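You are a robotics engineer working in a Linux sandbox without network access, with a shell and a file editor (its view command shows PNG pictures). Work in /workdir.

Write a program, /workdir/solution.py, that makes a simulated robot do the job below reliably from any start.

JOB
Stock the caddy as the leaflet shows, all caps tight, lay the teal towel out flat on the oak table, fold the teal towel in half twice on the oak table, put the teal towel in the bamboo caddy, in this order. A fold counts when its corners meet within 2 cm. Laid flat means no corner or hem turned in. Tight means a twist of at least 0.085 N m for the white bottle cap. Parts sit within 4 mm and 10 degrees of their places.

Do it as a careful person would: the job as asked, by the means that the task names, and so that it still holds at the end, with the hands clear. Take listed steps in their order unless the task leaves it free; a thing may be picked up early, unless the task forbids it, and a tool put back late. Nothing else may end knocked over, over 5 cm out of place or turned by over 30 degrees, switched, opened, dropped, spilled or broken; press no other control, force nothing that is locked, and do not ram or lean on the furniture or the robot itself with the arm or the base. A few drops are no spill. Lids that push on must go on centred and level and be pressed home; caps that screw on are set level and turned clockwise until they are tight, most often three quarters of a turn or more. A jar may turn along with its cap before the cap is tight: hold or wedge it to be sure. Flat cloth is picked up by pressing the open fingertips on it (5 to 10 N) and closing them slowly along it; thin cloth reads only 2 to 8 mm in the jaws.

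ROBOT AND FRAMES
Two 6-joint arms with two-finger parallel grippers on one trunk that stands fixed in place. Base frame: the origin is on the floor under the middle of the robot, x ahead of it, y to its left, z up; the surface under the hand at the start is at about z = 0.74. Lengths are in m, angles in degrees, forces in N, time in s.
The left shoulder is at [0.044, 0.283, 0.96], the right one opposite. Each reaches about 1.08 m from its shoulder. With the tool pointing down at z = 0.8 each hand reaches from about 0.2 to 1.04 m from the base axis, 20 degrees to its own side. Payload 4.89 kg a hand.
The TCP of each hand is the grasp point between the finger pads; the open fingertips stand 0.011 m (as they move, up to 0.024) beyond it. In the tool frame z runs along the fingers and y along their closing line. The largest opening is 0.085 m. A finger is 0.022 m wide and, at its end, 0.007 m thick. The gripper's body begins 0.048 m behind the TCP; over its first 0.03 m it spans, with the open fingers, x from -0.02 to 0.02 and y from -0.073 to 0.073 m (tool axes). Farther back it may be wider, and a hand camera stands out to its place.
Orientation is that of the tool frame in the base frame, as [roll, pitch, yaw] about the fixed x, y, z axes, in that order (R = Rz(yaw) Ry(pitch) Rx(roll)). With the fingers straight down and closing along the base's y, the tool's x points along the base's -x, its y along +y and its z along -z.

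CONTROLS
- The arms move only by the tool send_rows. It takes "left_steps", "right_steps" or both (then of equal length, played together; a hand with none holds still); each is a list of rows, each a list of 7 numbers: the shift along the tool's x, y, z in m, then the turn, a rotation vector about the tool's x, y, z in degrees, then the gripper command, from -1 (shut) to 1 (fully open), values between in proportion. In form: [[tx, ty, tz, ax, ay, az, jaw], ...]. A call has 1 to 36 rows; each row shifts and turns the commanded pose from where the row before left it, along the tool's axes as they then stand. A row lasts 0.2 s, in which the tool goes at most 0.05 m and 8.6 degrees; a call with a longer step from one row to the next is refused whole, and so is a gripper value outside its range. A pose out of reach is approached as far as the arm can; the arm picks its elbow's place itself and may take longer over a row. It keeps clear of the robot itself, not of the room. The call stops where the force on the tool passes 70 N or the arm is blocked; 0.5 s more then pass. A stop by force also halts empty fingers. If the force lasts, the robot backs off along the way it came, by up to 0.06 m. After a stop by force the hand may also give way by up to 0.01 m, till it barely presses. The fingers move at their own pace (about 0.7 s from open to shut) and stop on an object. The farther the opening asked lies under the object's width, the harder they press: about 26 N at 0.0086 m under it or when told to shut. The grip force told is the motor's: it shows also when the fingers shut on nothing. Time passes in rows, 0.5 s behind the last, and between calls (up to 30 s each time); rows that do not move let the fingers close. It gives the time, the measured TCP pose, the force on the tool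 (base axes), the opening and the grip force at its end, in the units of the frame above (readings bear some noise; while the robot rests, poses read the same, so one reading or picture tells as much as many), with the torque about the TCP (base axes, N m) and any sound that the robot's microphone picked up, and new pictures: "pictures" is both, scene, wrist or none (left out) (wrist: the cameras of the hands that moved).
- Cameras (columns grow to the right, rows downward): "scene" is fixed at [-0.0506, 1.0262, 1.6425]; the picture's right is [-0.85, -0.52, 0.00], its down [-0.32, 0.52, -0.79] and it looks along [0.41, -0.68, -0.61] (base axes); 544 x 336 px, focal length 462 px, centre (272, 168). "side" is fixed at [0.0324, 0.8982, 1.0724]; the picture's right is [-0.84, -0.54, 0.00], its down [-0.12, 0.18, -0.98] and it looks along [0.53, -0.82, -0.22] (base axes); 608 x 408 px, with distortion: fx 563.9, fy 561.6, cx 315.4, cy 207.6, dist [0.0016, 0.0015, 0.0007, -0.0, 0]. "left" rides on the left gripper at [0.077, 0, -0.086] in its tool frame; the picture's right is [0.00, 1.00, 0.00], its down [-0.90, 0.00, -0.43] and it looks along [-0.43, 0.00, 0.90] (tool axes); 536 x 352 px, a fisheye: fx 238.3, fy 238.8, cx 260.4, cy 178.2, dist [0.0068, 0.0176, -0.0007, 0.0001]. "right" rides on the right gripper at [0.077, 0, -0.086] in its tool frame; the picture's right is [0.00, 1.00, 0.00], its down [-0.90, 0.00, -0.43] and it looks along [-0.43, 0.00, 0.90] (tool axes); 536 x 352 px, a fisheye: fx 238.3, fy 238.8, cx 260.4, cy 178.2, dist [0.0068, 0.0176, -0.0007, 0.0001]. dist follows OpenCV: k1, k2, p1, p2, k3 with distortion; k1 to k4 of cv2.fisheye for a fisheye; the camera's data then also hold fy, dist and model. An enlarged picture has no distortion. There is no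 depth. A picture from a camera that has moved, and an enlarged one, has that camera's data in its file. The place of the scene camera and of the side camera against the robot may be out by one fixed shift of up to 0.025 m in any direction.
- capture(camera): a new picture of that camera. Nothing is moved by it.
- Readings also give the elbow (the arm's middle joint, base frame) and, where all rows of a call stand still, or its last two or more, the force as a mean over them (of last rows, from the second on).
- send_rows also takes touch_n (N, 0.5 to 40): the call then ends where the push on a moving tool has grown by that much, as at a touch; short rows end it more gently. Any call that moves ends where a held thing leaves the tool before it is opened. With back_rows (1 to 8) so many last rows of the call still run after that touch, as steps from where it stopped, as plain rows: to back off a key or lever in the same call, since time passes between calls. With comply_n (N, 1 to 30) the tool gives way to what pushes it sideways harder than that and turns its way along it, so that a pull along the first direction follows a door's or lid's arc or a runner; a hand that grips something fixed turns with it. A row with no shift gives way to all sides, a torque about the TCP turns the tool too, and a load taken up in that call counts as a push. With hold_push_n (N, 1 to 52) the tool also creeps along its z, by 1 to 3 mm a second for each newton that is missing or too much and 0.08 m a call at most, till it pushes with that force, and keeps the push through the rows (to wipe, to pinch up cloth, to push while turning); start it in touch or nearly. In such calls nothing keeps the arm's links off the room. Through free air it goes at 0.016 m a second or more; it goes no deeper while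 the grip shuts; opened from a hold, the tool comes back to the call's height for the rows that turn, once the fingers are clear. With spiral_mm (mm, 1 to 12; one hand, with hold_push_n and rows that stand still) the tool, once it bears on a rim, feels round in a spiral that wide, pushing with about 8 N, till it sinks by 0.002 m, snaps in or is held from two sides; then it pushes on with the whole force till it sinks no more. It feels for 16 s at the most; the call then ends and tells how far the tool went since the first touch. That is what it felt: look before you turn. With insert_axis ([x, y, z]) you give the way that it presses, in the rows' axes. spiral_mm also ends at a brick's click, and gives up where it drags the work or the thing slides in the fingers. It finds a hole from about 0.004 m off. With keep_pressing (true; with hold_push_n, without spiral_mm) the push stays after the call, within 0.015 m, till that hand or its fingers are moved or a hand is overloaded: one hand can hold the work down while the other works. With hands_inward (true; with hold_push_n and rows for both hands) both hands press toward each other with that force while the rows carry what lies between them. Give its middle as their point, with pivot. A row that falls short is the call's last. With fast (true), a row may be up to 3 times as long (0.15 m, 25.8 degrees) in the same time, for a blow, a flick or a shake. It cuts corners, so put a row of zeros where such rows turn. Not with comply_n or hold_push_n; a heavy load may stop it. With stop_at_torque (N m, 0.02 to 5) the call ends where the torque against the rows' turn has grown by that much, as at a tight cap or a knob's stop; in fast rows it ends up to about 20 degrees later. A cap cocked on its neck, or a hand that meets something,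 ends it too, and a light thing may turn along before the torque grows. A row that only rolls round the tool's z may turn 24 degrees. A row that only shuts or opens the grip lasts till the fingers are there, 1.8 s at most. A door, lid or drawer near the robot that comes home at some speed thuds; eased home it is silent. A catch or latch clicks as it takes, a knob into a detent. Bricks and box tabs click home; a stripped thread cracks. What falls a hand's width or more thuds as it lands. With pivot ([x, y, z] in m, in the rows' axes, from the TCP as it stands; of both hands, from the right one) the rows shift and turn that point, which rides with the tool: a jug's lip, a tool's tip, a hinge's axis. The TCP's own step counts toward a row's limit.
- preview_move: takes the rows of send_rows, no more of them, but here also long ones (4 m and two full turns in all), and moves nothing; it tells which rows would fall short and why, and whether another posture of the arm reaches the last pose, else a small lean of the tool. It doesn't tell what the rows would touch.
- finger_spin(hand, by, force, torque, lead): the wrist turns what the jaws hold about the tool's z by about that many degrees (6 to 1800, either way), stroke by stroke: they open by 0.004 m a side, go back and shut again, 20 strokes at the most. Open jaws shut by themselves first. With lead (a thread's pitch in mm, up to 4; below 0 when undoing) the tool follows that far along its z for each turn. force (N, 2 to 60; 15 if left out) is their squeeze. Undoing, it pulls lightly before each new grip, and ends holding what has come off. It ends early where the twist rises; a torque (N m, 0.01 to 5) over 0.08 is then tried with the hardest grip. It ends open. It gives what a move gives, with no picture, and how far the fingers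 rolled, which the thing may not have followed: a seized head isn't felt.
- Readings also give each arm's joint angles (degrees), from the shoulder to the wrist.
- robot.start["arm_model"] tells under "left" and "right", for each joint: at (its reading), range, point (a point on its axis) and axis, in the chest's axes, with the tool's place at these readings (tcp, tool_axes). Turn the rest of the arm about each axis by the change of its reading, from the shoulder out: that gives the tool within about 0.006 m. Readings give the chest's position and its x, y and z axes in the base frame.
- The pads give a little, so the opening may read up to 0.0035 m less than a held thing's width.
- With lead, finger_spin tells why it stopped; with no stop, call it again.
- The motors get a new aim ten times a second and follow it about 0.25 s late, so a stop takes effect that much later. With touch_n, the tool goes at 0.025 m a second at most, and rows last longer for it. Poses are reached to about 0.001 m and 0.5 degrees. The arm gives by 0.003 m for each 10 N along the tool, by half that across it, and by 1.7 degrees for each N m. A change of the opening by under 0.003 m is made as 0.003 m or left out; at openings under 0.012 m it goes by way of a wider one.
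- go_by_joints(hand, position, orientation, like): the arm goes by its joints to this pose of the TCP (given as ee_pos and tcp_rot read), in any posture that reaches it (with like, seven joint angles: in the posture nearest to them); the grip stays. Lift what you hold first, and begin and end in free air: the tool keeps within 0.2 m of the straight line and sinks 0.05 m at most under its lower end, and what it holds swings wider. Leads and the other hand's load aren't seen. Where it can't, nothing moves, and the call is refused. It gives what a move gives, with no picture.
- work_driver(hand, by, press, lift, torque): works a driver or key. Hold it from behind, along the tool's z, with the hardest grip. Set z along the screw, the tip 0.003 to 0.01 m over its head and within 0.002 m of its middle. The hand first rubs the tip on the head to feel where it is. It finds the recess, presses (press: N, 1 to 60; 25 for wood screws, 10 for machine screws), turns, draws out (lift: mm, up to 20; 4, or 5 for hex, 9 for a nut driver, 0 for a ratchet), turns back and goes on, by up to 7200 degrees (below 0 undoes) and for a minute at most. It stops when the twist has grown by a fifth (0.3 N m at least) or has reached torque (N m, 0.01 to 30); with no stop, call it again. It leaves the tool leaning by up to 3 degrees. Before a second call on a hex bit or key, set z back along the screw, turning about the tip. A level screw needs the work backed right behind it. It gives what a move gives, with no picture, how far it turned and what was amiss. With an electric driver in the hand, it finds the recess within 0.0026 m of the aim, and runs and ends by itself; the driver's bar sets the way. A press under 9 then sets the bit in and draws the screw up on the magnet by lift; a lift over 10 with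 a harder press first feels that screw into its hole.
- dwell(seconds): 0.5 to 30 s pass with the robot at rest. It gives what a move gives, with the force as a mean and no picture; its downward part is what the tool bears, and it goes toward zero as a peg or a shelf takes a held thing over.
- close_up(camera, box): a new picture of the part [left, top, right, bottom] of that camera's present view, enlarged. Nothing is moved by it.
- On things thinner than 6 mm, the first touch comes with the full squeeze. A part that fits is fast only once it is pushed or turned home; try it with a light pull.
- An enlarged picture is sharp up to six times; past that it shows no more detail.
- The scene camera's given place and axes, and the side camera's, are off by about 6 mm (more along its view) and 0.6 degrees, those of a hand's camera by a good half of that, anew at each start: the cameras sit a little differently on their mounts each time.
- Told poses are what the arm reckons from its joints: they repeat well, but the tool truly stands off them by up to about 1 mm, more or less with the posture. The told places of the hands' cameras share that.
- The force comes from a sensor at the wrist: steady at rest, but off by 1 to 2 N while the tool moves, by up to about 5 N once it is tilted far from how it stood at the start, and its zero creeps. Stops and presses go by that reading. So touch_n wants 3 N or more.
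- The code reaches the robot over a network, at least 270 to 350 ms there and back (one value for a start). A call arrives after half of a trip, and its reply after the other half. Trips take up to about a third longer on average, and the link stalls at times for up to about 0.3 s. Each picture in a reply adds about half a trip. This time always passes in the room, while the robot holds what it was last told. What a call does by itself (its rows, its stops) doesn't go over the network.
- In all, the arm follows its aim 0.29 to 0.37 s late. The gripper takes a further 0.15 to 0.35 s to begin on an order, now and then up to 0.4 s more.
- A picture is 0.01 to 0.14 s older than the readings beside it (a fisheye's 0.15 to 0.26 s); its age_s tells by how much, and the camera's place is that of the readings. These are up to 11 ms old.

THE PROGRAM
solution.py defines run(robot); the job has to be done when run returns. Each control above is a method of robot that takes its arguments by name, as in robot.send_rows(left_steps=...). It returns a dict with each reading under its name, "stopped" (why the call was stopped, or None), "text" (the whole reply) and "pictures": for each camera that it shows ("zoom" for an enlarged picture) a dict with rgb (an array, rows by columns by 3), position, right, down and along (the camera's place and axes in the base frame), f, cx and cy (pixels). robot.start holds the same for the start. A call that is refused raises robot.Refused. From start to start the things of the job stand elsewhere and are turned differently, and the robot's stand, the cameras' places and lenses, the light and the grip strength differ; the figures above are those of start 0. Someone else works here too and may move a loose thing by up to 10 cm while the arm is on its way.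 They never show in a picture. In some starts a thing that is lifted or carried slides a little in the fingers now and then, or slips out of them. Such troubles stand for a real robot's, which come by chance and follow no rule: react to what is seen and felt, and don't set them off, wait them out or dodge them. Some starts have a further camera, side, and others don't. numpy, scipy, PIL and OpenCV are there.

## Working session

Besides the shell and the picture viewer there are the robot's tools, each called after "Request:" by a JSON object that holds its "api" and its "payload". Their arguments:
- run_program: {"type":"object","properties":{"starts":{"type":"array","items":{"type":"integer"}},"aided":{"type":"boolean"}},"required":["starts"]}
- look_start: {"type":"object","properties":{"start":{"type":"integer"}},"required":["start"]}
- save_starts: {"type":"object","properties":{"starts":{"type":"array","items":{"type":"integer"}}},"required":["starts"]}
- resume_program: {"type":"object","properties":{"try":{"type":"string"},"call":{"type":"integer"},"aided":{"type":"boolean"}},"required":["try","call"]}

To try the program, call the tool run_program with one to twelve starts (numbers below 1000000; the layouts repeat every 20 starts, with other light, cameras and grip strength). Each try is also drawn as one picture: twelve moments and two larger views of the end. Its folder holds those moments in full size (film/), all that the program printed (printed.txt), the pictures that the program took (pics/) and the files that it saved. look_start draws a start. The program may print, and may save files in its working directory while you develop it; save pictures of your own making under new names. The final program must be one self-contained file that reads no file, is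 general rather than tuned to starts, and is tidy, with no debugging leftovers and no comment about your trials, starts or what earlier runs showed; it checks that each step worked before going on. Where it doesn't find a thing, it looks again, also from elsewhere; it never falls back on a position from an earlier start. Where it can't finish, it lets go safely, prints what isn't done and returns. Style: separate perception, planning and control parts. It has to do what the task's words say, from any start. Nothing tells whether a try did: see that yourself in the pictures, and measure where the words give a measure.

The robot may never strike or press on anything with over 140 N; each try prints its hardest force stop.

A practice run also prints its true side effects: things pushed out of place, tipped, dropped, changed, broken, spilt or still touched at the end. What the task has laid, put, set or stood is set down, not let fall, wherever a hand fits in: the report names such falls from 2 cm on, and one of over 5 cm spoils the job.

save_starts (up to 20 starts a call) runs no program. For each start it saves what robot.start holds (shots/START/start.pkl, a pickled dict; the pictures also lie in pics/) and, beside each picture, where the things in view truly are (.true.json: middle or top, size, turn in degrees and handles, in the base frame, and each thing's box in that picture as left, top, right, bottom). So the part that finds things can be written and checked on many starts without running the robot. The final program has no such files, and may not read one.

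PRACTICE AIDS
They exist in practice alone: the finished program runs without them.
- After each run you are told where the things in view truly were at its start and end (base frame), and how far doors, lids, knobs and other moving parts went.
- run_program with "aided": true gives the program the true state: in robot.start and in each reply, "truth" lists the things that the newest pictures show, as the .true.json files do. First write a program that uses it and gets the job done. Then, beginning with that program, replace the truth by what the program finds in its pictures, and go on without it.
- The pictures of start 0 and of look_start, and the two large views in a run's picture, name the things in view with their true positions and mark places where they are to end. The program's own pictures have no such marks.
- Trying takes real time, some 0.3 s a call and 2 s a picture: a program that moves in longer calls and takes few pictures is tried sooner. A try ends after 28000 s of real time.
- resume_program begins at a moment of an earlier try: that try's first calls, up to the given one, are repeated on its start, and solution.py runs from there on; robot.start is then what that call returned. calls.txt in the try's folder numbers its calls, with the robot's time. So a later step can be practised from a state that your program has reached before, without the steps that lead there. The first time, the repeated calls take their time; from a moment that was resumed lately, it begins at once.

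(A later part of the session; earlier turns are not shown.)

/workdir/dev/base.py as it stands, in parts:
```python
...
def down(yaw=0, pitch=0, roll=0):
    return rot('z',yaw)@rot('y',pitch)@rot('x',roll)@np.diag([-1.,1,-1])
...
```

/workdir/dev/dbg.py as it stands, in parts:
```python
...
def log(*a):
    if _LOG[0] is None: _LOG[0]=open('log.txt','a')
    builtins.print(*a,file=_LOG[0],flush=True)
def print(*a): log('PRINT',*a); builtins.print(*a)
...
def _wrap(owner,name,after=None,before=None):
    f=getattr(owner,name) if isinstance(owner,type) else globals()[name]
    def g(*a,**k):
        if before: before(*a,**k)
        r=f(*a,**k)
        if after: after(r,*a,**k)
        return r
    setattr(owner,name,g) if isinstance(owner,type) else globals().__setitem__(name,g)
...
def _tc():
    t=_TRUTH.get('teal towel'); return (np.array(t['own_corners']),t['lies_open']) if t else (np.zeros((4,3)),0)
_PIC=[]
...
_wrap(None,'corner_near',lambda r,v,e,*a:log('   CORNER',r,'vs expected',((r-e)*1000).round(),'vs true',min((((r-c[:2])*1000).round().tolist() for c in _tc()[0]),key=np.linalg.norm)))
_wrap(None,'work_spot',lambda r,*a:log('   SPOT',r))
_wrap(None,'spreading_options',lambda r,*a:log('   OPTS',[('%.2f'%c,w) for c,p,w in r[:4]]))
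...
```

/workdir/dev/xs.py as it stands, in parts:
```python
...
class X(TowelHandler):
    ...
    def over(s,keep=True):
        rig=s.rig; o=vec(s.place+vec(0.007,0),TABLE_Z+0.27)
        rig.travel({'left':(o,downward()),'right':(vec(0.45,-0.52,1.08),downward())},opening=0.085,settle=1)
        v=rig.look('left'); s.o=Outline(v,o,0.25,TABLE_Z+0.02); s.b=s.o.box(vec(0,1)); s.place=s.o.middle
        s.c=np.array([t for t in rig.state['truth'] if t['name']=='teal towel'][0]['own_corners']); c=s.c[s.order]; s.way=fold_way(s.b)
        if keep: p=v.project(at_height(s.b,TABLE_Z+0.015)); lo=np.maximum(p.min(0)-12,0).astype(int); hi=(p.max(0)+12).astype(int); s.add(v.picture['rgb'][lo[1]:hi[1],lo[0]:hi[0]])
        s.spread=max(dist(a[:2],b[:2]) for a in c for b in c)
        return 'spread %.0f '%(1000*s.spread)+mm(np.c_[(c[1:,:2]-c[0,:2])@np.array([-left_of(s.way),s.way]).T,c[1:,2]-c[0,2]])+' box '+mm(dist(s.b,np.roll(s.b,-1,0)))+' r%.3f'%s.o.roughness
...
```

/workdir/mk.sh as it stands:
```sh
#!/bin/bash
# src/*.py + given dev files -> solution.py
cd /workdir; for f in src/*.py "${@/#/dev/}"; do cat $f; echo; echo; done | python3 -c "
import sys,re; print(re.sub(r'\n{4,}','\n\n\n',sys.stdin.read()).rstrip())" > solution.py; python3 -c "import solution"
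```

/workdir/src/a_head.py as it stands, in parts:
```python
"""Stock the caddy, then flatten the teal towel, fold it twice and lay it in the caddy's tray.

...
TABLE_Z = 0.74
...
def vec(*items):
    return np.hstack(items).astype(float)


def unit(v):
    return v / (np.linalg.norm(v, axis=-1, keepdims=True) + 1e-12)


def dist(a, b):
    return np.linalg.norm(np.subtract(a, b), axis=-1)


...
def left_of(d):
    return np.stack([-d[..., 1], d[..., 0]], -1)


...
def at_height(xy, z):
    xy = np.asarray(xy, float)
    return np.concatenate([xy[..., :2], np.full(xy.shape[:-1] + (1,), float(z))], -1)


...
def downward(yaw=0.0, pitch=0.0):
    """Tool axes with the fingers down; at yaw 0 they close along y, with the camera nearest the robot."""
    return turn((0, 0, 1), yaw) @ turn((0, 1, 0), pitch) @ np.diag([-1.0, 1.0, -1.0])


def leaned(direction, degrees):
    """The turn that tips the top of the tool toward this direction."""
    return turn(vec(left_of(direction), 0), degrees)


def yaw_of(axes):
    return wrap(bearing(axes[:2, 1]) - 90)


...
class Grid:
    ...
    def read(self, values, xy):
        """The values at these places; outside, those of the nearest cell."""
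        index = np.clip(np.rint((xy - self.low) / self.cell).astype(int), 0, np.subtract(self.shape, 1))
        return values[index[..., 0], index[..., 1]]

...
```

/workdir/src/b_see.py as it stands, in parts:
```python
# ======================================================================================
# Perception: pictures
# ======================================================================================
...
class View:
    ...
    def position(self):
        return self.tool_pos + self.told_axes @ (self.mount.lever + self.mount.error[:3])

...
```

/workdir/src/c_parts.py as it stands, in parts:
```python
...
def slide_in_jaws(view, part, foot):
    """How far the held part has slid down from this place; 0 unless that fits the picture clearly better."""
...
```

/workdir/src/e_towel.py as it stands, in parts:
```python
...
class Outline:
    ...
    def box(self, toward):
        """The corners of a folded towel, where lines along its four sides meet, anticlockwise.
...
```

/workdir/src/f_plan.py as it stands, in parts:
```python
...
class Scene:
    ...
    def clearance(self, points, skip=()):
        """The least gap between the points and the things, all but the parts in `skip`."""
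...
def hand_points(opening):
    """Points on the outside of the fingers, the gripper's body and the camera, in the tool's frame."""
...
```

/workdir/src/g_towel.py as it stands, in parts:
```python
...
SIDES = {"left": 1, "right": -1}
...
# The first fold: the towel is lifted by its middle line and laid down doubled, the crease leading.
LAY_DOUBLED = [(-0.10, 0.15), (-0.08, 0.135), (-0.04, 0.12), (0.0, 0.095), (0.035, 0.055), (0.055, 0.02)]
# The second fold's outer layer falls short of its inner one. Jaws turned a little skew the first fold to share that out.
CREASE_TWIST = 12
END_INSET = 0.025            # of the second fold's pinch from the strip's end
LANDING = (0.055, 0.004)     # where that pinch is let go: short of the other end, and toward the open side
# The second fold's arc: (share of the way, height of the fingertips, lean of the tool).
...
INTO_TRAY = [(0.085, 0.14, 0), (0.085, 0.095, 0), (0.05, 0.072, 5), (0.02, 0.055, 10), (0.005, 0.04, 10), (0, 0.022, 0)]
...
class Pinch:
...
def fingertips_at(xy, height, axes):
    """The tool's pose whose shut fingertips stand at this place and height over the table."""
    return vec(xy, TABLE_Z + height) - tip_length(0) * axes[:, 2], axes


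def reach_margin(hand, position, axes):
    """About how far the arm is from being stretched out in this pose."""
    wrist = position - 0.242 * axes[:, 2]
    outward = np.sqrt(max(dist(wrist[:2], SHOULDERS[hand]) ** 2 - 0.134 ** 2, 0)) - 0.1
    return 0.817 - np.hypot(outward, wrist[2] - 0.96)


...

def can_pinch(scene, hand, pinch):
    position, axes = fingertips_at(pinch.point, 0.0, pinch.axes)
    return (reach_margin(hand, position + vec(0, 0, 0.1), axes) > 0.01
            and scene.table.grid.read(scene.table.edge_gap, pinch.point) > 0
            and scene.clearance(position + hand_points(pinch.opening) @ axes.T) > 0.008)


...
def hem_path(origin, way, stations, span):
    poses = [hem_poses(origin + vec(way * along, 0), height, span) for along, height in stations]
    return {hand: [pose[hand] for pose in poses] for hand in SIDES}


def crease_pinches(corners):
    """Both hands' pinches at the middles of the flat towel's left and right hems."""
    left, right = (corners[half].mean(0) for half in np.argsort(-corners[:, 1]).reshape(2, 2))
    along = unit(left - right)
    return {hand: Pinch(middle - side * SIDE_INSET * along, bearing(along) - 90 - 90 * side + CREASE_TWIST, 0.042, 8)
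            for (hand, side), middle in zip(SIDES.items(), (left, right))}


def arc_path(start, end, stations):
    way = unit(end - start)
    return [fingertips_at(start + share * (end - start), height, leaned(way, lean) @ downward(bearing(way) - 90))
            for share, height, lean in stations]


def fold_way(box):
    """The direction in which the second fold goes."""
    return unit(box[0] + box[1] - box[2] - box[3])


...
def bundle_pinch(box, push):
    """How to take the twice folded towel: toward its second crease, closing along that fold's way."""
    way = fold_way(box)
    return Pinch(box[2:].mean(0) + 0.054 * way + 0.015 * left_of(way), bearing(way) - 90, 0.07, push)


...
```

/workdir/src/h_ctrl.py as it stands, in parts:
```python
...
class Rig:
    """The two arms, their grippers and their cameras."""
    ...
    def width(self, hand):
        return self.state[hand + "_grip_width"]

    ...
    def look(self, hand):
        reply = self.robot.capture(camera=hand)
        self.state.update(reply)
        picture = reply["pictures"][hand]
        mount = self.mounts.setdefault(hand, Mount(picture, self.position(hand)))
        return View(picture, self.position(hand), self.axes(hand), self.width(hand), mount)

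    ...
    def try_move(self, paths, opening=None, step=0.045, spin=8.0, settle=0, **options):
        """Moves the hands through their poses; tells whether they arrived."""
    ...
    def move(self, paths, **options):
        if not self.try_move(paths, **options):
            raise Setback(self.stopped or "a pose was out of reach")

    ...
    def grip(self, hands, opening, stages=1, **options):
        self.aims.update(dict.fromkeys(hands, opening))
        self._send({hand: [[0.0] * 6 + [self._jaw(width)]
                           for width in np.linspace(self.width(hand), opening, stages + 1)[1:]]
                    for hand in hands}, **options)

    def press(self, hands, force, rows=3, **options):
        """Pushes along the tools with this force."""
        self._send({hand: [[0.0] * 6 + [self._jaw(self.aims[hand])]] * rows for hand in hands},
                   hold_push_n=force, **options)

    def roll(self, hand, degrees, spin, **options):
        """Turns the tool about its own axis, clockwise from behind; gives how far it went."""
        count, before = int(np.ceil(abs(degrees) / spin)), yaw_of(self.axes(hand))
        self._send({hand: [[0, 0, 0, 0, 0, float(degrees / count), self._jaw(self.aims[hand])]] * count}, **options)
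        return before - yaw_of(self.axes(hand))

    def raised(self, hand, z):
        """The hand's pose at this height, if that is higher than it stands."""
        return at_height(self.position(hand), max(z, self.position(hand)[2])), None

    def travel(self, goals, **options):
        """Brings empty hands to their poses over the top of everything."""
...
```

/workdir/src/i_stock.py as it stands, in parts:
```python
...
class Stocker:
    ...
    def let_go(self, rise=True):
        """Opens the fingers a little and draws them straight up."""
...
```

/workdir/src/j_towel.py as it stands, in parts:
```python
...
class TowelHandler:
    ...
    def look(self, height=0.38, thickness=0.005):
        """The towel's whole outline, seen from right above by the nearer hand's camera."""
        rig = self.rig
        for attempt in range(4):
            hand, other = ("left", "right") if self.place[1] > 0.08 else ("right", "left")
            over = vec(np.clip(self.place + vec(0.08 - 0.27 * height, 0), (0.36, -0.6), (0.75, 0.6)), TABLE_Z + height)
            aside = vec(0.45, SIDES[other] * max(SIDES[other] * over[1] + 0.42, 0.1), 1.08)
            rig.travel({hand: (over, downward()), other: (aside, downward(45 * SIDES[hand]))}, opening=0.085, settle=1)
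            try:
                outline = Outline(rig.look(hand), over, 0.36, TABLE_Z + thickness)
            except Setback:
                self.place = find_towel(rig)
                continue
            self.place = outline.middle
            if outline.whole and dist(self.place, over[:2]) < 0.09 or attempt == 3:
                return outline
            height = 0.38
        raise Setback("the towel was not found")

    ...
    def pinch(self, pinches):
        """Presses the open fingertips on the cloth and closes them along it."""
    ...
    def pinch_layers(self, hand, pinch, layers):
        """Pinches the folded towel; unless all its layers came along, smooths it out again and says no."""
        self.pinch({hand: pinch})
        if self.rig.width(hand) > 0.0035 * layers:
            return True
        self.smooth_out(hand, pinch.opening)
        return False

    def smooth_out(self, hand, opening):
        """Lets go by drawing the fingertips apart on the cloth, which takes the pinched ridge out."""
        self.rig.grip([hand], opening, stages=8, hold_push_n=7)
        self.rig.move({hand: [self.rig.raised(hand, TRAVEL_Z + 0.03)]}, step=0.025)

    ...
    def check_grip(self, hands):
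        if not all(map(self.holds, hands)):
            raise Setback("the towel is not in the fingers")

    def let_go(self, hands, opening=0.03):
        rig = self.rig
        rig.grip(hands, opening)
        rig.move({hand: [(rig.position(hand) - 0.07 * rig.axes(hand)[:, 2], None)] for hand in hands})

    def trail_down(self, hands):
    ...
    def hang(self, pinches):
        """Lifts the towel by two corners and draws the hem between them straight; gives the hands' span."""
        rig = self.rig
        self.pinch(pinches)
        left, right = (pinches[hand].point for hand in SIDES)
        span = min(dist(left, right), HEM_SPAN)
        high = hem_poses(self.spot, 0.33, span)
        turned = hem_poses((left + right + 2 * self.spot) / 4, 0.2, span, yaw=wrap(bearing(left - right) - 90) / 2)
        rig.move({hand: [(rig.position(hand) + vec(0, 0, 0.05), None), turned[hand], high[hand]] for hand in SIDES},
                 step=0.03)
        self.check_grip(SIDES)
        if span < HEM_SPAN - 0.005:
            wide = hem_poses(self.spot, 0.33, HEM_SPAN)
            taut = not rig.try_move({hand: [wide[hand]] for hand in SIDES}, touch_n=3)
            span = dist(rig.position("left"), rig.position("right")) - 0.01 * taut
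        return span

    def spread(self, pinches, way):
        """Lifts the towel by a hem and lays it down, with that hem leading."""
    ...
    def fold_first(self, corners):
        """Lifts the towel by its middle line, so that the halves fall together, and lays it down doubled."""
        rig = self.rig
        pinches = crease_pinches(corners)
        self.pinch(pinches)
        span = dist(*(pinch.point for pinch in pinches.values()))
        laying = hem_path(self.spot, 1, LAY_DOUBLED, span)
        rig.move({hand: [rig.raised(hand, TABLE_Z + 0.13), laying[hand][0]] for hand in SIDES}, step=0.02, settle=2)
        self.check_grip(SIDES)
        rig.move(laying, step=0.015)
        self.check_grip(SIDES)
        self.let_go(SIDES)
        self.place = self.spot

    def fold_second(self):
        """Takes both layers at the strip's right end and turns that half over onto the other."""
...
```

```bash
cd /workdir && cat > dev/xf.py <<'E'
np.set_printoptions(precision=0, suppress=True, linewidth=200)
mm=lambda x:str((np.array(x)*1000).round().astype(int).tolist()).replace(' ','')
class F(TowelHandler):
    def __init__(s, robot, rig=None):
        s.rig = rig or Rig(robot); s.ims = []; s.robot = robot; s.tried=[]
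        s.true(); s.spot=s.c[:,:2].mean(0); s.spot[0]=0.5; s.place=s.spot
    def true(s, hand='right', keep=False):
        rep = s.robot.capture(camera=hand); s.rig.state.update(rep)
        if keep: s.add(rep['pictures'][hand]['rgb'][60:352,45:475])
        t = [t for t in rep['truth'] if t['name'] == 'teal towel']
        if t: s.c = np.array(t[0]['own_corners']); s.open=t[0]['lies_open']
        return s.c
    def add(s, rgb):
        k = min(300 / rgb.shape[1], 210 / rgb.shape[0]); im = cv2.resize(rgb, None, fx=k, fy=k, interpolation=cv2.INTER_AREA)
        s.ims.append(np.pad(im, ((0, 210 - im.shape[0]), (0, 300 - im.shape[1]), (0, 0))))
        ims = s.ims + [s.ims[0] * 0] * (-len(s.ims) % 5)
        cv2.imwrite('x.png', np.vstack([np.hstack(ims[k:k + 5]) for k in range(0, len(ims), 5)])[..., ::-1])
    def ident(s):
        c=s.true(); o=np.argsort(-c[:,1]).reshape(2,2); s.id=[int(k) for h in o for k in h[np.argsort(-c[h,0])]]
        q=c[s.id][[0,1,3,2],:2]; s.sides=dist(q,np.roll(q,-1,0)); return q
    def strip(s,keep=False):
        c=s.true(keep=keep)[s.id]; w=unit((c[0]+c[1]-c[2]-c[3])[:2]); R=np.array([-left_of(w),w]).T
        return 'L %s R %s at %s'%(mm(vec((c[1]-c[0])[:2]@R,c[1,2]-c[0,2])),mm(vec((c[3]-c[2])[:2]@R,c[3,2]-c[2,2])),mm(c[[0,2],:2]-s.spot))
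    def fold1(s,twist=12,lean=(0,0),stations=LAY_DOUBLED,drift=0,show=False,off=(0,0),opening=0.042):
        global CREASE_TWIST
        rig=s.rig; CREASE_TWIST=twist; pinches=crease_pinches(s.ident())
        for p,o in zip(pinches.values(),off): p.point=p.point+vec(o,0); p.opening=opening
        s.pinch(pinches); w=[rig.width(h) for h in SIDES]
        span=dist(*(p.point for p in pinches.values()))
        laying={h:[fingertips_at(s.spot+vec(st[0],side*span/2+(st[2] if len(st)>2 else 0)),st[1],leaned(vec(1,0),l)@downward(-90*side)) for st in stations] for (h,side),l in zip(SIDES.items(),lean)}
        rig.move({h:[rig.raised(h,TABLE_Z+0.13),laying[h][0]] for h in SIDES},step=0.02,settle=2)
        if show: print('   hang',s.strip())
        rig.move(laying,step=0.015)
        if show: print('   low',s.strip())
        s.let_go(SIDES)
        return w
    def wipe(s,shifts,push,inset=(0.10,0.04)):
        rig=s.rig; c=s.true()[s.id]; pts={'left':c[1,:2]+vec(inset[0],-inset[1]),'right':c[3,:2]+vec(inset[0],inset[1])}
        P={h:Pinch(pts[h],-90*SIDES[h],0.0) for h in shifts}
        rig.aims.update(dict.fromkeys(P,0.0))
        rig.move({h:[rig.raised(h,TABLE_Z+0.08),fingertips_at(p.point,0.06,p.axes),fingertips_at(p.point,0.028,p.axes)] for h,p in P.items()})
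        rig.press(P,push,rows=6); z=[rig.position(h)[2]-TABLE_Z-0.024 for h in P]
        rig.try_move({h:[(rig.position(h)+vec(shifts[h],0),None)] for h in P},step=0.004,settle=1)
        rig.move({h:[rig.raised(h,TABLE_Z+0.10)] for h in P})
        return mm(z)
    def unfold(s):
        for k in range(3):
            c=s.true()[s.id]; P={'left':Pinch(c[1,:2]+vec(0.022,-0.022),-90,0.04,5),'right':Pinch(c[3,:2]+vec(0.022,0.022),90,0.04,5)}
            try: s.pinch(P)
            except Setback: pass
            w=[s.rig.width(h) for h in SIDES]
            if all(0.0015<x<0.006 for x in w): break
            s.rig.grip(SIDES,0.05,stages=6,hold_push_n=5); s.rig.move({h:[s.rig.raised(h,TABLE_Z+0.1)] for h in SIDES})
        else: print('unfold failed',w); return False
        s.pinch=lambda p:None; s.spread(P,-1); del s.pinch
        s.ident()
        if s.sides.min()<0.288 or s.open<0.95: print('not flat',mm(s.sides),s.open); return False
        return True
E
cat > dev/exp.py <<'E'
def run(robot):
    x=F(robot); DRAG=LAY_DOUBLED[:-1]+[(0.055,0.025),(0.095,0.02)]
    x.fold1(show=True); print('base',x.strip(True))
    for sh,push in(({'left':vec(0.008,0.004)},3),({'left':vec(0.008,0.004)},6),({'left':vec(0.0,0.008),'right':vec(0.0,0.008)},3)):
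        z=x.wipe(sh,push); print(' wipe',push,z,x.strip(True))
    for name,k in(('lean45',dict(lean=(45,45))),('lean45 drag',dict(lean=(45,45),stations=DRAG)),('twist24',dict(twist=24)),
                  ('side drag',dict(stations=LAY_DOUBLED+[(0.06,0.018,0.04)]))):
        if not x.unfold(): return
        x.fold1(show=True,**k); print(name,x.strip(True))
E
./mk.sh xf.py exp.py && echo ok
```

```text
ok
```

Request:
{"api": "resume_program", "payload": {"try": "031_start31", "call": 51, "aided": true}}

```text
start 31: the program ran to its end; ended at 256 s after 59 calls; force stops 0; side effects: none; picture: runs/051_start31/film.png
truly, at the start (base frame, m): micellar water bottle middle [0.474, 0.37, 0.791], turned 86.0 degrees; cotton pad jar middle [0.372, 0.32, 0.773], turned -80.0 degrees; face brush middle [0.755, 0.228, 0.787], turned 85.0 degrees; white bottle cap middle [0.563, 0.289, 0.749], turned 32.0 degrees; bamboo jar lid middle [0.717, 0.29, 0.747], turned -88.0 degrees; brush cover middle [0.752, -0.005, 0.753], turned 151.0 degrees; teal towel middle [0.632, -0.411, 0.758], its own corners [[0.645, -0.332, 0.743], [0.68, -0.452, 0.742], [0.623, -0.578, 0.744], [0.536, -0.317, 0.743]], 41% lying open; oak table top [0.688, -0.02, 0.74], turned -90.0 degrees; bamboo caddy top [0.488, 0.125, 0.75], turned -90.0 degrees; bamboo caddy middle [0.528, 0.125, 0.756], turned -90.0 degrees; purple colour pan middle [0.573, 0.495, 0.745], turned -90.0 degrees; dust cover middle [0.653, 0.495, 0.745], turned -90.0 degrees; leaflet middle [0.916, 0.097, 0.873], turned -90.0 degrees; orange colour pan middle [0.493, 0.495, 0.745], turned -90.0 degrees; dust cover middle [0.418, 0.495, 0.745], turned -90.0 degrees; pink colour pan middle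 [0.573, 0.57, 0.745], turned -90.0 degrees
truly, at the end (base frame, m): micellar water bottle middle [0.474, 0.37, 0.791], turned 86.0 degrees; cotton pad jar middle [0.372, 0.32, 0.773], turned -80.0 degrees; face brush middle [0.755, 0.228, 0.787], turned 85.0 degrees; white bottle cap middle [0.563, 0.289, 0.749], turned 32.0 degrees; bamboo jar lid middle [0.717, 0.29, 0.747], turned -88.0 degrees; brush cover middle [0.752, -0.005, 0.753], turned 151.0 degrees; teal towel middle [0.512, -0.211, 0.746], its own corners [[0.462, -0.063, 0.743], [0.447, -0.357, 0.743], [0.438, -0.356, 0.745], [0.438, -0.062, 0.744]], 51% lying open; oak table top [0.688, -0.02, 0.74], turned -90.0 degrees; bamboo caddy top [0.488, 0.125, 0.75], turned -90.0 degrees; bamboo caddy middle [0.528, 0.125, 0.756], turned -90.0 degrees; hair claw middle [0.568, -0.68, 0.792], turned -20.0 degrees; folded purple shorts middle [0.511, -0.748, 0.748], turned -91.0 degrees; folded blue shorts middle [0.519, -0.745, 0.764], turned -89.0 degrees; yellow dish middle [0.723, -0.67, 0.751], turned -90.0 degrees
   hang L [-26,8,-6] R [-12,2,0] at [[-81,141],[-96,-148]]
   low L [-17,7,8] R [-11,2,6] at [[-61,145],[-64,-149]]
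base L [-17,6,8] R [-11,2,6] at [[-61,145],[-64,-149]]
 wipe 3 [24] L [-17,6,8] R [-11,2,6] at [[-61,145],[-64,-149]]
 wipe 6 [13] L [-17,6,8] R [-11,2,6] at [[-61,145],[-64,-149]]
 wipe 3 [20,24] L [-17,6,8] R [-11,2,6] at [[-61,145],[-64,-149]]
unfold failed [0.0105, 0.0091]
```

```bash
cd /workdir && cat > dev/exp.py <<'E'
def run(robot):
    x=F(robot); DRAG=LAY_DOUBLED[:-1]+[(0.055,0.025),(0.095,0.02)]
    print(x.fold1(show=True,twist=22,lean=(45,45),stations=DRAG)); print('t22 lean45 drag',x.strip(True))
    for sh,push in(({'left':vec(0.015,0.0)},8),({'left':vec(0.0,0.015),'right':vec(0.0,0.015)},6)):
        z=x.wipe(sh,push,inset=(0.05,0.04)); print(' wipe',push,z,x.strip(True))
E
./mk.sh xf.py exp.py && echo ok
```

```text
ok
```

Request:
{"api": "resume_program", "payload": {"try": "031_start31", "call": 51, "aided": true}}

```text
start 31: the program crashed; ended at 166 s after 14 calls; force stops 0; side effects: none; picture: runs/052_start31/film.png
truly, at the start (base frame, m): micellar water bottle middle [0.474, 0.37, 0.791], turned 86.0 degrees; cotton pad jar middle [0.372, 0.32, 0.773], turned -80.0 degrees; face brush middle [0.755, 0.228, 0.787], turned 85.0 degrees; white bottle cap middle [0.563, 0.289, 0.749], turned 32.0 degrees; bamboo jar lid middle [0.717, 0.29, 0.747], turned -88.0 degrees; brush cover middle [0.752, -0.005, 0.753], turned 151.0 degrees; teal towel middle [0.632, -0.411, 0.758], its own corners [[0.645, -0.332, 0.743], [0.68, -0.452, 0.742], [0.623, -0.578, 0.744], [0.536, -0.317, 0.743]], 41% lying open; oak table top [0.688, -0.02, 0.74], turned -90.0 degrees; bamboo caddy top [0.488, 0.125, 0.75], turned -90.0 degrees; bamboo caddy middle [0.528, 0.125, 0.756], turned -90.0 degrees; purple colour pan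 middle [0.573, 0.495, 0.745], turned -90.0 degrees; dust cover middle [0.653, 0.495, 0.745], turned -90.0 degrees; leaflet middle [0.916, 0.097, 0.873], turned -90.0 degrees; orange colour pan middle [0.493, 0.495, 0.745], turned -90.0 degrees; dust cover middle [0.418, 0.495, 0.745], turned -90.0 degrees; pink colour pan middle [0.573, 0.57, 0.745], turned -90.0 degrees
truly, at the end (base frame, m): micellar water bottle middle [0.474, 0.37, 0.791], turned 86.0 degrees; cotton pad jar middle [0.372, 0.32, 0.773], turned -80.0 degrees; face brush middle [0.755, 0.228, 0.787], turned 85.0 degrees; white bottle cap middle [0.563, 0.289, 0.749], turned 32.0 degrees; bamboo jar lid middle [0.717, 0.29, 0.747], turned -88.0 degrees; brush cover middle [0.752, -0.005, 0.753], turned 151.0 degrees; teal towel middle [0.53, -0.215, 0.746], its own corners [[0.466, -0.072, 0.743], [0.461, -0.367, 0.743], [0.462, -0.36, 0.749], [0.462, -0.062, 0.751]], 53% lying open; oak table top [0.688, -0.02, 0.74], turned -90.0 degrees; bamboo caddy top [0.488, 0.125, 0.75], turned -90.0 degrees; bamboo caddy middle [0.528, 0.125, 0.756], turned -90.0 degrees; leaflet middle [0.916, 0.097, 0.873], turned -90.0 degrees; yellow dish middle [0.723, -0.67, 0.751], turned -90.0 degrees; hair claw middle [0.568, -0.68, 0.792], turned -20.0 degrees; cream pot middle [0.458, -0.69, 0.785], turned -90.0 degrees; folded purple shorts middle [0.511, -0.748, 0.748], turned -91.0 degrees; folded blue shorts middle [0.519, -0.745, 0.764], turned -89.0 degrees
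   hang L [-27,13,6] R [-10,6,14] at [[-94,139],[-97,-152]]
   low L [-6,9,8] R [1,7,6] at [[-34,142],[-39,-153]]
Traceback (most recent call last):
  File "solution.py", line 1984, in run
    print(x.fold1(show=True,twist=22,lean=(45,45),stations=DRAG)); print('t22 lean45 drag',x.strip(True))
          ~~~~~~~^^^^^^^^^^^^^^^^^^^^^^^^^^^^^^^^^^^^^^^^^^^^^^^
  File "solution.py", line 1956, in fold1
    s.let_go(SIDES)
    ~~~~~~~~^^^^^^^
  File "solution.py", line 1691, in let_go
    rig.move({hand: [(rig.position(hand) - 0.07 * rig.axes(hand)[:, 2], None)] for hand in hands})
    ~~~~~~~~^^^^^^^^^^^^^^^^^^^^^^^^^^^^^^^^^^^^^^^^^^^^^^^^^^^^^^^^^^^^^^^^^^^^^^^^^^^^^^^^^^^^^^
  File "solution.py", line 1149, in move
    raise Setback(self.stopped or "a pose was out of reach")
<run_path>.Setback: a pose was out of reach
```

```bash
cd /workdir && python3 - <<'E'
s=open('dev/xf.py').read()
s=s.replace("        s.let_go(SIDES)\n        return w","        rig.grip(SIDES,0.03); rig.move({h:[(rig.position(h)+vec(0.02,0,0.02),None),(rig.position(h)+vec(0.02,0,0.08),downward(-90*SIDES[h]))] for h in SIDES},step=0.03)\n        return w")
s+='''
    def square(s,tag,keep=True):
        o=s.look(0.27,0.02); b=o.box(vec(0,1)); c=s.true(keep=keep)[np.array(s.id)[[0,1,3,2]]]; way=fold_way(b)
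        print(tag,'spread %.0f'%(1000*max(dist(a[:2],b[:2]) for a in c for b in c)),mm(np.c_[(c[1:,:2]-c[0,:2])@np.array([-left_of(way),way]).T,c[1:,2]-c[0,2]]),'box',mm(dist(b,np.roll(b,-1,0))),'r%.3f'%o.roughness)
        return b
    def move_square(s,b):
        rig=s.rig; p=bundle_pinch(b,16); rig.travel({'right':(vec(0.45,-0.55,1.08),downward())}); print('  4 layers',s.pinch_layers('left',p,4),rig.width('left'))
        back=fold_way(b); end=p.point
        P=[fingertips_at(end+t*back,h,leaned(back,l)@downward(p.yaw)) for t,h,l in INTO_TRAY]
        rig.move({'left':[rig.raised('left',TABLE_Z+0.22),(at_height(P[0][0],TABLE_Z+0.22),P[0][1])]},step=0.025,settle=1)
        rig.move({'left':P},step=0.015); rig.try_move({'left':[(rig.position('left')-vec(0,0,0.04),None)]},touch_n=6); s.smooth_out('left',0.08)
    def rest(s):
        s.place=s.true()[:,:2].mean(0)+vec(0.07,0); s.fold_second(); s.move_square(s.square('fold2')); s.square('moved')
'''
open('dev/xf.py','w').write(s)
E
sed -i 's/^LANDING = (0.055, 0.004) /LANDING = (0.053, 0.0)   /' src/g_towel.py
cat > dev/exp.py <<'E'
def run(robot):
    x=F(robot); ST=[(a-0.05,h) for a,h in LAY_DOUBLED[:-1]+[(0.055,0.025),(0.095,0.02)]]
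    print(x.fold1(show=True,twist=22,lean=(45,25),stations=ST)); print('t22 lean45/25 drag',x.strip(True)); x.rest()
E
./mk.sh xf.py exp.py && echo ok
```

```text
ok
```

Request:
{"api": "resume_program", "payload": {"try": "031_start31", "call": 51, "aided": true}}

```text
start 31: the program ran to its end; ended at 250 s after 48 calls; force stops 0; side effects: none; picture: runs/053_start31/film.png
truly, at the start (base frame, m): micellar water bottle middle [0.474, 0.37, 0.791], turned 86.0 degrees; cotton pad jar middle [0.372, 0.32, 0.773], turned -80.0 degrees; face brush middle [0.755, 0.228, 0.787], turned 85.0 degrees; white bottle cap middle [0.563, 0.289, 0.749], turned 32.0 degrees; bamboo jar lid middle [0.717, 0.29, 0.747], turned -88.0 degrees; brush cover middle [0.752, -0.005, 0.753], turned 151.0 degrees; teal towel middle [0.632, -0.411, 0.758], its own corners [[0.645, -0.332, 0.743], [0.68, -0.452, 0.742], [0.623, -0.578, 0.744], [0.536, -0.317, 0.743]], 41% lying open; oak table top [0.688, -0.02, 0.74], turned -90.0 degrees; bamboo caddy top [0.488, 0.125, 0.75], turned -90.0 degrees; bamboo caddy middle [0.528, 0.125, 0.756], turned -90.0 degrees; purple colour pan middle [0.573, 0.495, 0.745], turned -90.0 degrees; dust cover middle [0.653, 0.495, 0.745], turned -90.0 degrees; leaflet middle [0.916, 0.097, 0.873], turned -90.0 degrees; orange colour pan middle [0.493, 0.495, 0.745], turned -90.0 degrees; dust cover middle [0.418, 0.495, 0.745], turned -90.0 degrees; pink colour pan middle [0.573, 0.57, 0.745], turned -90.0 degrees
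truly, at the end (base frame, m): micellar water bottle middle [0.474, 0.37, 0.791], turned 86.0 degrees; cotton pad jar middle [0.372, 0.32, 0.773], turned -80.0 degrees; face brush middle [0.755, 0.228, 0.787], turned 85.0 degrees; white bottle cap middle [0.563, 0.289, 0.749], turned 32.0 degrees; bamboo jar lid middle [0.717, 0.29, 0.747], turned -88.0 degrees; brush cover middle [0.752, -0.005, 0.753], turned 151.0 degrees; teal towel middle [0.481, -0.16, 0.752], its own corners [[0.408, -0.099, 0.743], [0.419, -0.097, 0.761], [0.408, -0.092, 0.755], [0.407, -0.081, 0.749]], 28% lying open; oak table top [0.688, -0.02, 0.74], turned -90.0 degrees; bamboo caddy top [0.488, 0.125, 0.75], turned -90.0 degrees; bamboo caddy middle [0.528, 0.125, 0.756], turned -90.0 degrees; orange colour pan middle [0.493, 0.495, 0.745], turned -90.0 degrees; dust cover middle [0.418, 0.495, 0.745], turned -90.0 degrees; purple colour pan middle [0.573, 0.495, 0.745], turned -90.0 degrees
   hang L [-33,16,7] R [-37,8,8] at [[-141,138],[-143,-153]]
   low L [-6,13,9] R [-9,9,6] at [[-84,139],[-79,-155]]
[0.0035, 0.0038]
t22 lean45/25 drag L [-5,14,9] R [-9,9,6] at [[-84,139],[-79,-155]]
fold2 spread 17 [[-4,12,7],[1,4,12],[5,-2,17]] box [140,150,147,145] r0.009
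  4 layers True 0.0178
moved spread 20 [[-1,18,6],[0,7,12],[11,2,18]] box [142,152,141,146] r0.011
```

```bash
cd /workdir && sed -i 's/^LANDING = (0.053, 0.0)   /LANDING = (0.049, 0.003) /' src/g_towel.py
cat > dev/exp.py <<'E'
def run(robot):
    x=F(robot); ST=[(a-0.04,h) for a,h in LAY_DOUBLED[:-1]+[(0.055,0.025),(0.06,0.02)]]
    print(x.fold1(show=True,twist=17,lean=(45,45),stations=ST)); print('t17 lean45 nodrag',x.strip(True)); x.rest()
E
./mk.sh xf.py exp.py && echo ok; grep -h SPOT runs/03[0-8]*/log.txt | sort | uniq -c | awk '{printf "%s %s %s; ",$(NF-2),$(NF-1),$NF}' | sed 's/SPOT//g'
```

```text
ok
[ 0.495 -0.115]; 0.495 -0.12 ]; [ 0.495 -0.155]; 0.495 -0.2 ]; 0.495 -0.23 ]; [ 0.5 -0.235]; [ 0.5 -0.255]; [ 0.5 -0.355]; [ 0.5 -0.19]; [ 0.5 -0.23]; [ 0.5 -0.35]; [ 0.5 -0.1]; 0.525 -0.12 ]; 0.525 -0.17 ]; 0.525 -0.22 ]; [ 0.525 -0.225]; 0.525 -0.34 ]; [ 0.57 -0.115]; 0.575 -0.22 ]; [ 0.615 -0.215]; 
```

Request:
{"api": "resume_program", "payload": {"try": "031_start31", "call": 51, "aided": true}}

```text
start 31: the program crashed; ended at 197 s after 28 calls; force stops 0; side effects: none; picture: runs/054_start31/film.png
truly, at the start (base frame, m): micellar water bottle middle [0.474, 0.37, 0.791], turned 86.0 degrees; cotton pad jar middle [0.372, 0.32, 0.773], turned -80.0 degrees; face brush middle [0.755, 0.228, 0.787], turned 85.0 degrees; white bottle cap middle [0.563, 0.289, 0.749], turned 32.0 degrees; bamboo jar lid middle [0.717, 0.29, 0.747], turned -88.0 degrees; brush cover middle [0.752, -0.005, 0.753], turned 151.0 degrees; teal towel middle [0.632, -0.411, 0.758], its own corners [[0.645, -0.332, 0.743], [0.68, -0.452, 0.742], [0.623, -0.578, 0.744], [0.536, -0.317, 0.743]], 41% lying open; oak table top [0.688, -0.02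, 0.74], turned -90.0 degrees; bamboo caddy top [0.488, 0.125, 0.75], turned -90.0 degrees; bamboo caddy middle [0.528, 0.125, 0.756], turned -90.0 degrees; purple colour pan middle [0.573, 0.495, 0.745], turned -90.0 degrees; dust cover middle [0.653, 0.495, 0.745], turned -90.0 degrees; leaflet middle [0.916, 0.097, 0.873], turned -90.0 degrees; orange colour pan middle [0.493, 0.495, 0.745], turned -90.0 degrees; dust cover middle [0.418, 0.495, 0.745], turned -90.0 degrees; pink colour pan middle [0.573, 0.57, 0.745], turned -90.0 degrees
truly, at the end (base frame, m): micellar water bottle middle [0.474, 0.37, 0.791], turned 86.0 degrees; cotton pad jar middle [0.372, 0.32, 0.773], turned -80.0 degrees; face brush middle [0.755, 0.228, 0.787], turned 85.0 degrees; white bottle cap middle [0.563, 0.289, 0.749], turned 32.0 degrees; bamboo jar lid middle [0.717, 0.29, 0.747], turned -88.0 degrees; brush cover middle [0.752, -0.005, 0.753], turned 151.0 degrees; teal towel middle [0.457, -0.156, 0.752], its own corners [[0.395, -0.091, 0.743], [0.387, -0.093, 0.76], [0.386, -0.084, 0.754], [0.387, -0.082, 0.749]], 27% lying open; oak table top [0.688, -0.02, 0.74], turned -90.0 degrees; bamboo caddy top [0.488, 0.125, 0.75], turned -90.0 degrees; bamboo caddy middle [0.528, 0.125, 0.756], turned -90.0 degrees; orange colour pan middle [0.493, 0.495, 0.745], turned -90.0 degrees; dust cover middle [0.418, 0.495, 0.745], turned -90.0 degrees
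   hang L [-30,10,7] R [-34,2,15] at [[-129,140],[-141,-150]]
   low L [-8,9,9] R [-3,4,6] at [[-105,142],[-110,-150]]
[0.0038, 0.0038]
t17 lean45 nodrag L [-7,9,9] R [-3,4,6] at [[-105,142],[-110,-150]]
Traceback (most recent call last):
  File "solution.py", line 1997, in run
    print(x.fold1(show=True,twist=17,lean=(45,45),stations=ST)); print('t17 lean45 nodrag',x.strip(True)); x.rest()
                                                                                                           ~~~~~~^^
  File "solution.py", line 1992, in rest
    s.place=s.true()[:,:2].mean(0)+vec(0.07,0); s.fold_second(); s.move_square(s.square('fold2')); s.square('moved')
                                                                               ~~~~~~~~^^^^^^^^^
  File "solution.py", line 1982, in square
    o=s.look(0.27,0.02); b=o.box(vec(0,1)); c=s.true(keep=keep)[np.array(s.id)[[0,1,3,2]]]; way=fold_way(b)
  File "solution.py", line 1625, in look
    rig.travel({hand: (over, downward()), other: (aside, downward(45 * SIDES[hand]))}, opening=0.085, settle=1)
    ~~~~~~~~~~^^^^^^^^^^^^^^^^^^^^^^^^^^^^^^^^^^^^^^^^^^^^^^^^^^^^^^^^^^^^^^^^^^^^^^^^^^^^^^^^^^^^^^^^^^^^^^^^^
  File "solution.py", line 1180, in travel
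    self.move({hand: [self.raised(hand, TRAVEL_Z)] for hand in goals})
    ~~~~~~~~~^^^^^^^^^^^^^^^^^^^^^^^^^^^^^^^^^^^^^^^^^^^^^^^^^^^^^^^^^
  File "solution.py", line 1149, in move
    raise Setback(self.stopped or "a pose was out of reach")
<run_path>.Setback: a pose was out of reach
```

```bash
cd /workdir && grep -h CLEAR runs/038_*/log.txt | sed -E 's/ +/ /g; s/array//' ; n=$(grep CLEAR runs/038_start20/log.txt | sed -E 's/.*\(([0-9]+),.*/\1/'); grep -B6 -A3 "^$((n+1)) " runs/038_start20/log.txt | sed -E 's/ +/ /g' | cut -c1-150; grep END runs/038_start20/log.txt
```

```text
 CLEAR 0.005 (362, 'right', ([ 0.489, -0. , 0.829]))
 CLEAR 0.011 (614, 'right', ([ 0.487, -0.078, 0.83 ]))
 CLEAR 0.036 (160, 'left', ([0.448, 0.168, 0.918]))
 CLEAR 0.013 (334, 'left', ([ 0.556, -0.071, 0.752]))
 CLEAR 0.020 (256, 'right', ([ 0.493, -0.073, 0.831]))
 CLEAR 0.024 (217, 'right', ([0.492, 0.001, 0.785]))
 CLEAR 1.000 None
 CLEAR 0.037 (184, 'left', ([0.483, 0.342, 0.919]))
 CLEAR 0.024 (397, 'right', ([ 0.519, -0.02 , 0.785]))
 CLEAR 0.024 (264, 'left', ([ 0.429, -0.001, 0.752]))
 CLEAR 0.018 (275, 'left', ([0.448, 0.009, 0.752]))
 CLEAR 0.036 (188, 'left', ([0.41 , 0.228, 0.918]))
 OUTLINE 18 area 0.047 open 0.36 whole False flat False [[0.42, -0.023, 0.749], [0.427, -0.03, 0.743], [0.436, -0.229, 0.831], [0.424, -0.223, 0.852]]
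 CORNER [ 0.5653 -0.0171] vs expected [-1. 4.] vs true [138.0, 13.0]
 OUTLINE 19 area 0.051 open 0.36 whole False flat False [[0.42, -0.023, 0.749], [0.427, -0.03, 0.743], [0.436, -0.229, 0.831], [0.424, -0.223, 0.852]]
 CORNER [ 0.4213 -0.0184] vs expected [ 3. -0.] vs true [1.0, 5.0]
361 t840 r [ 0.4884 -0.0539 0.7844] y-0 F[0.7, 1.3, -1.9] T-0.05 w0.0064 g25.5 
362 t842 r [ 0.4883 -0.054 0.7845] y-0 F[0.8, 1.2, -1.8] T-0.08 w0.0244 g0.2 
363 t843 r [ 0.4883 -0.0003 0.8301] y-0 F[0.8, 1.0, -2.8] T-0.08 w0.0244 g0.0 
== stow 
364 t844 l [0.4499 0.2648 1.0803] y-45 F[0.1, 1.0, -0.2] T-0.01 w0.0851 g0.1 r [ 0.4883 -0.0002 0.9105] y-0 F[1.7, 2.3, -2.1] T-0.18 w0.0244 g0.0 
365 t848 l [0.4498 0.3272 1.0805] y-45 F[0.2, 0.5, -0.1] T-0.01 w0.0851 g0.0 r [ 0.4987 -0.0921 1.0097] y0 F[0.7, 0.3, 0.1] T0.0 w0.0851 g0.1 
END micellar water bottle [0.534, 0.24, 0.801] 0 [0.75, 0.852]
END cotton pad jar [0.532, 0.175, 0.783] 0 [0.75, 0.816]
END face brush [0.533, 0.106, 0.797] 0 [0.75, 0.844]
END white bottle cap [0.534, 0.24, 0.849] 0 [0.84, 0.858]
END bamboo jar lid [0.532, 0.175, 0.815] 0 [0.808, 0.822]
END brush cover [0.533, 0.106, 0.839] 0 [0.825, 0.852]
```

```bash
cd /workdir && python3 - <<'E'
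def sub(f,a,b):
    s=open(f).read(); assert s.count(a)==1,(f,a,s.count(a)); open(f,'w').write(s.replace(a,b))
g='src/g_towel.py'; j='src/j_towel.py'
sub(g,'''LAY_DOUBLED = [(-0.10, 0.15), (-0.08, 0.135), (-0.04, 0.12), (0.0, 0.095), (0.035, 0.055), (0.055, 0.02)]''',
'''LAY_DOUBLED = [(-0.15, 0.15), (-0.13, 0.135), (-0.09, 0.12), (-0.05, 0.095), (-0.015, 0.055), (0.005, 0.025), (0.045, 0.02)]''')
sub(g,'CREASE_TWIST = 12','CREASE_TWIST = 20')
sub(g,'''def arc_path(''','''def doubling_path(scene, spot, span):
    """Both hands' ways that lay the doubled towel down.

    They lean ahead as far as reach and room allow, which keeps the upper layer from sliding out over the lower.
    """
    for lean in range(45, -21, -5):
        path = {hand: [fingertips_at(spot + vec(along, side * span / 2), height,
                                     leaned(vec(1, 0), lean) @ downward(-90 * side)) for along, height in LAY_DOUBLED]
                for hand, side in SIDES.items()}
        if all(has_room(scene, hand, poses[-1], 0.03, reach=0.035) for hand, poses in path.items()):
            break
    return path


def arc_path(''')
sub(g,'''def can_pinch(scene, hand, pinch):
    position, axes = fingertips_at(pinch.point, 0.0, pinch.axes)
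    return (reach_margin(hand, position + vec(0, 0, 0.1), axes) > 0.01
            and scene.table.grid.read(scene.table.edge_gap, pinch.point) > 0
            and scene.clearance(position + hand_points(pinch.opening) @ axes.T) > 0.008)
''','''def has_room(scene, hand, pose, opening, reach):
    """Whether the hand is clear of things in this pose, with this much reach to spare when it rises from there."""
    position, axes = pose
    return (reach_margin(hand, position + vec(0, 0, 0.1), axes) > reach
            and scene.clearance(position + hand_points(opening) @ axes.T) > 0.008)


def can_pinch(scene, hand, pinch):
    return (scene.table.grid.read(scene.table.edge_gap, pinch.point) > 0
            and has_room(scene, hand, fingertips_at(pinch.point, 0.0, pinch.axes), pinch.opening, reach=0.01))
''')
sub(j,'''        laying = hem_path(self.spot, 1, LAY_DOUBLED, span)''','''        laying = doubling_path(self.scene, self.spot, span)''')
sub(j,'''        self.check_grip(SIDES)
        self.let_go(SIDES)
        self.place = self.spot

''','''        self.check_grip(SIDES)
        self.let_go(SIDES, back=0.03)
        self.place = self.spot

''')
sub(j,'''    def let_go(self, hands, opening=0.03):
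        rig = self.rig
        rig.grip(hands, opening)
        rig.move({hand: [(rig.position(hand) - 0.07 * rig.axes(hand)[:, 2], None)] for hand in hands})
''','''    def let_go(self, hands, opening=0.03, back=0.07):
        """Opens the fingers, draws them back out of the cloth, and raises the hands upright."""
        rig = self.rig
        rig.grip(hands, opening)
        clear = {hand: rig.position(hand) - back * rig.axes(hand)[:, 2] for hand in hands}
        rig.move({hand: [(position, None), (position + vec(0, 0, 0.06), downward(yaw_of(rig.axes(hand))))]
                  for hand, position in clear.items()})
''')
sub(j,'''max(SIDES[other] * over[1] + 0.42, 0.1)''','''max(SIDES[other] * over[1] + 0.5, 0.15)''')
sub('dev/dbg.py',"_wrap(None,'work_spot'","_wrap(None,'doubling_path',lambda r,*a:log('   FOLDLEAN %.0f'%np.degrees(np.arccos(-r['left'][-1][1][2,2]))))\n_wrap(None,'work_spot'")
E
./mk.sh dbg.py && echo ok
```

```text
ok
```

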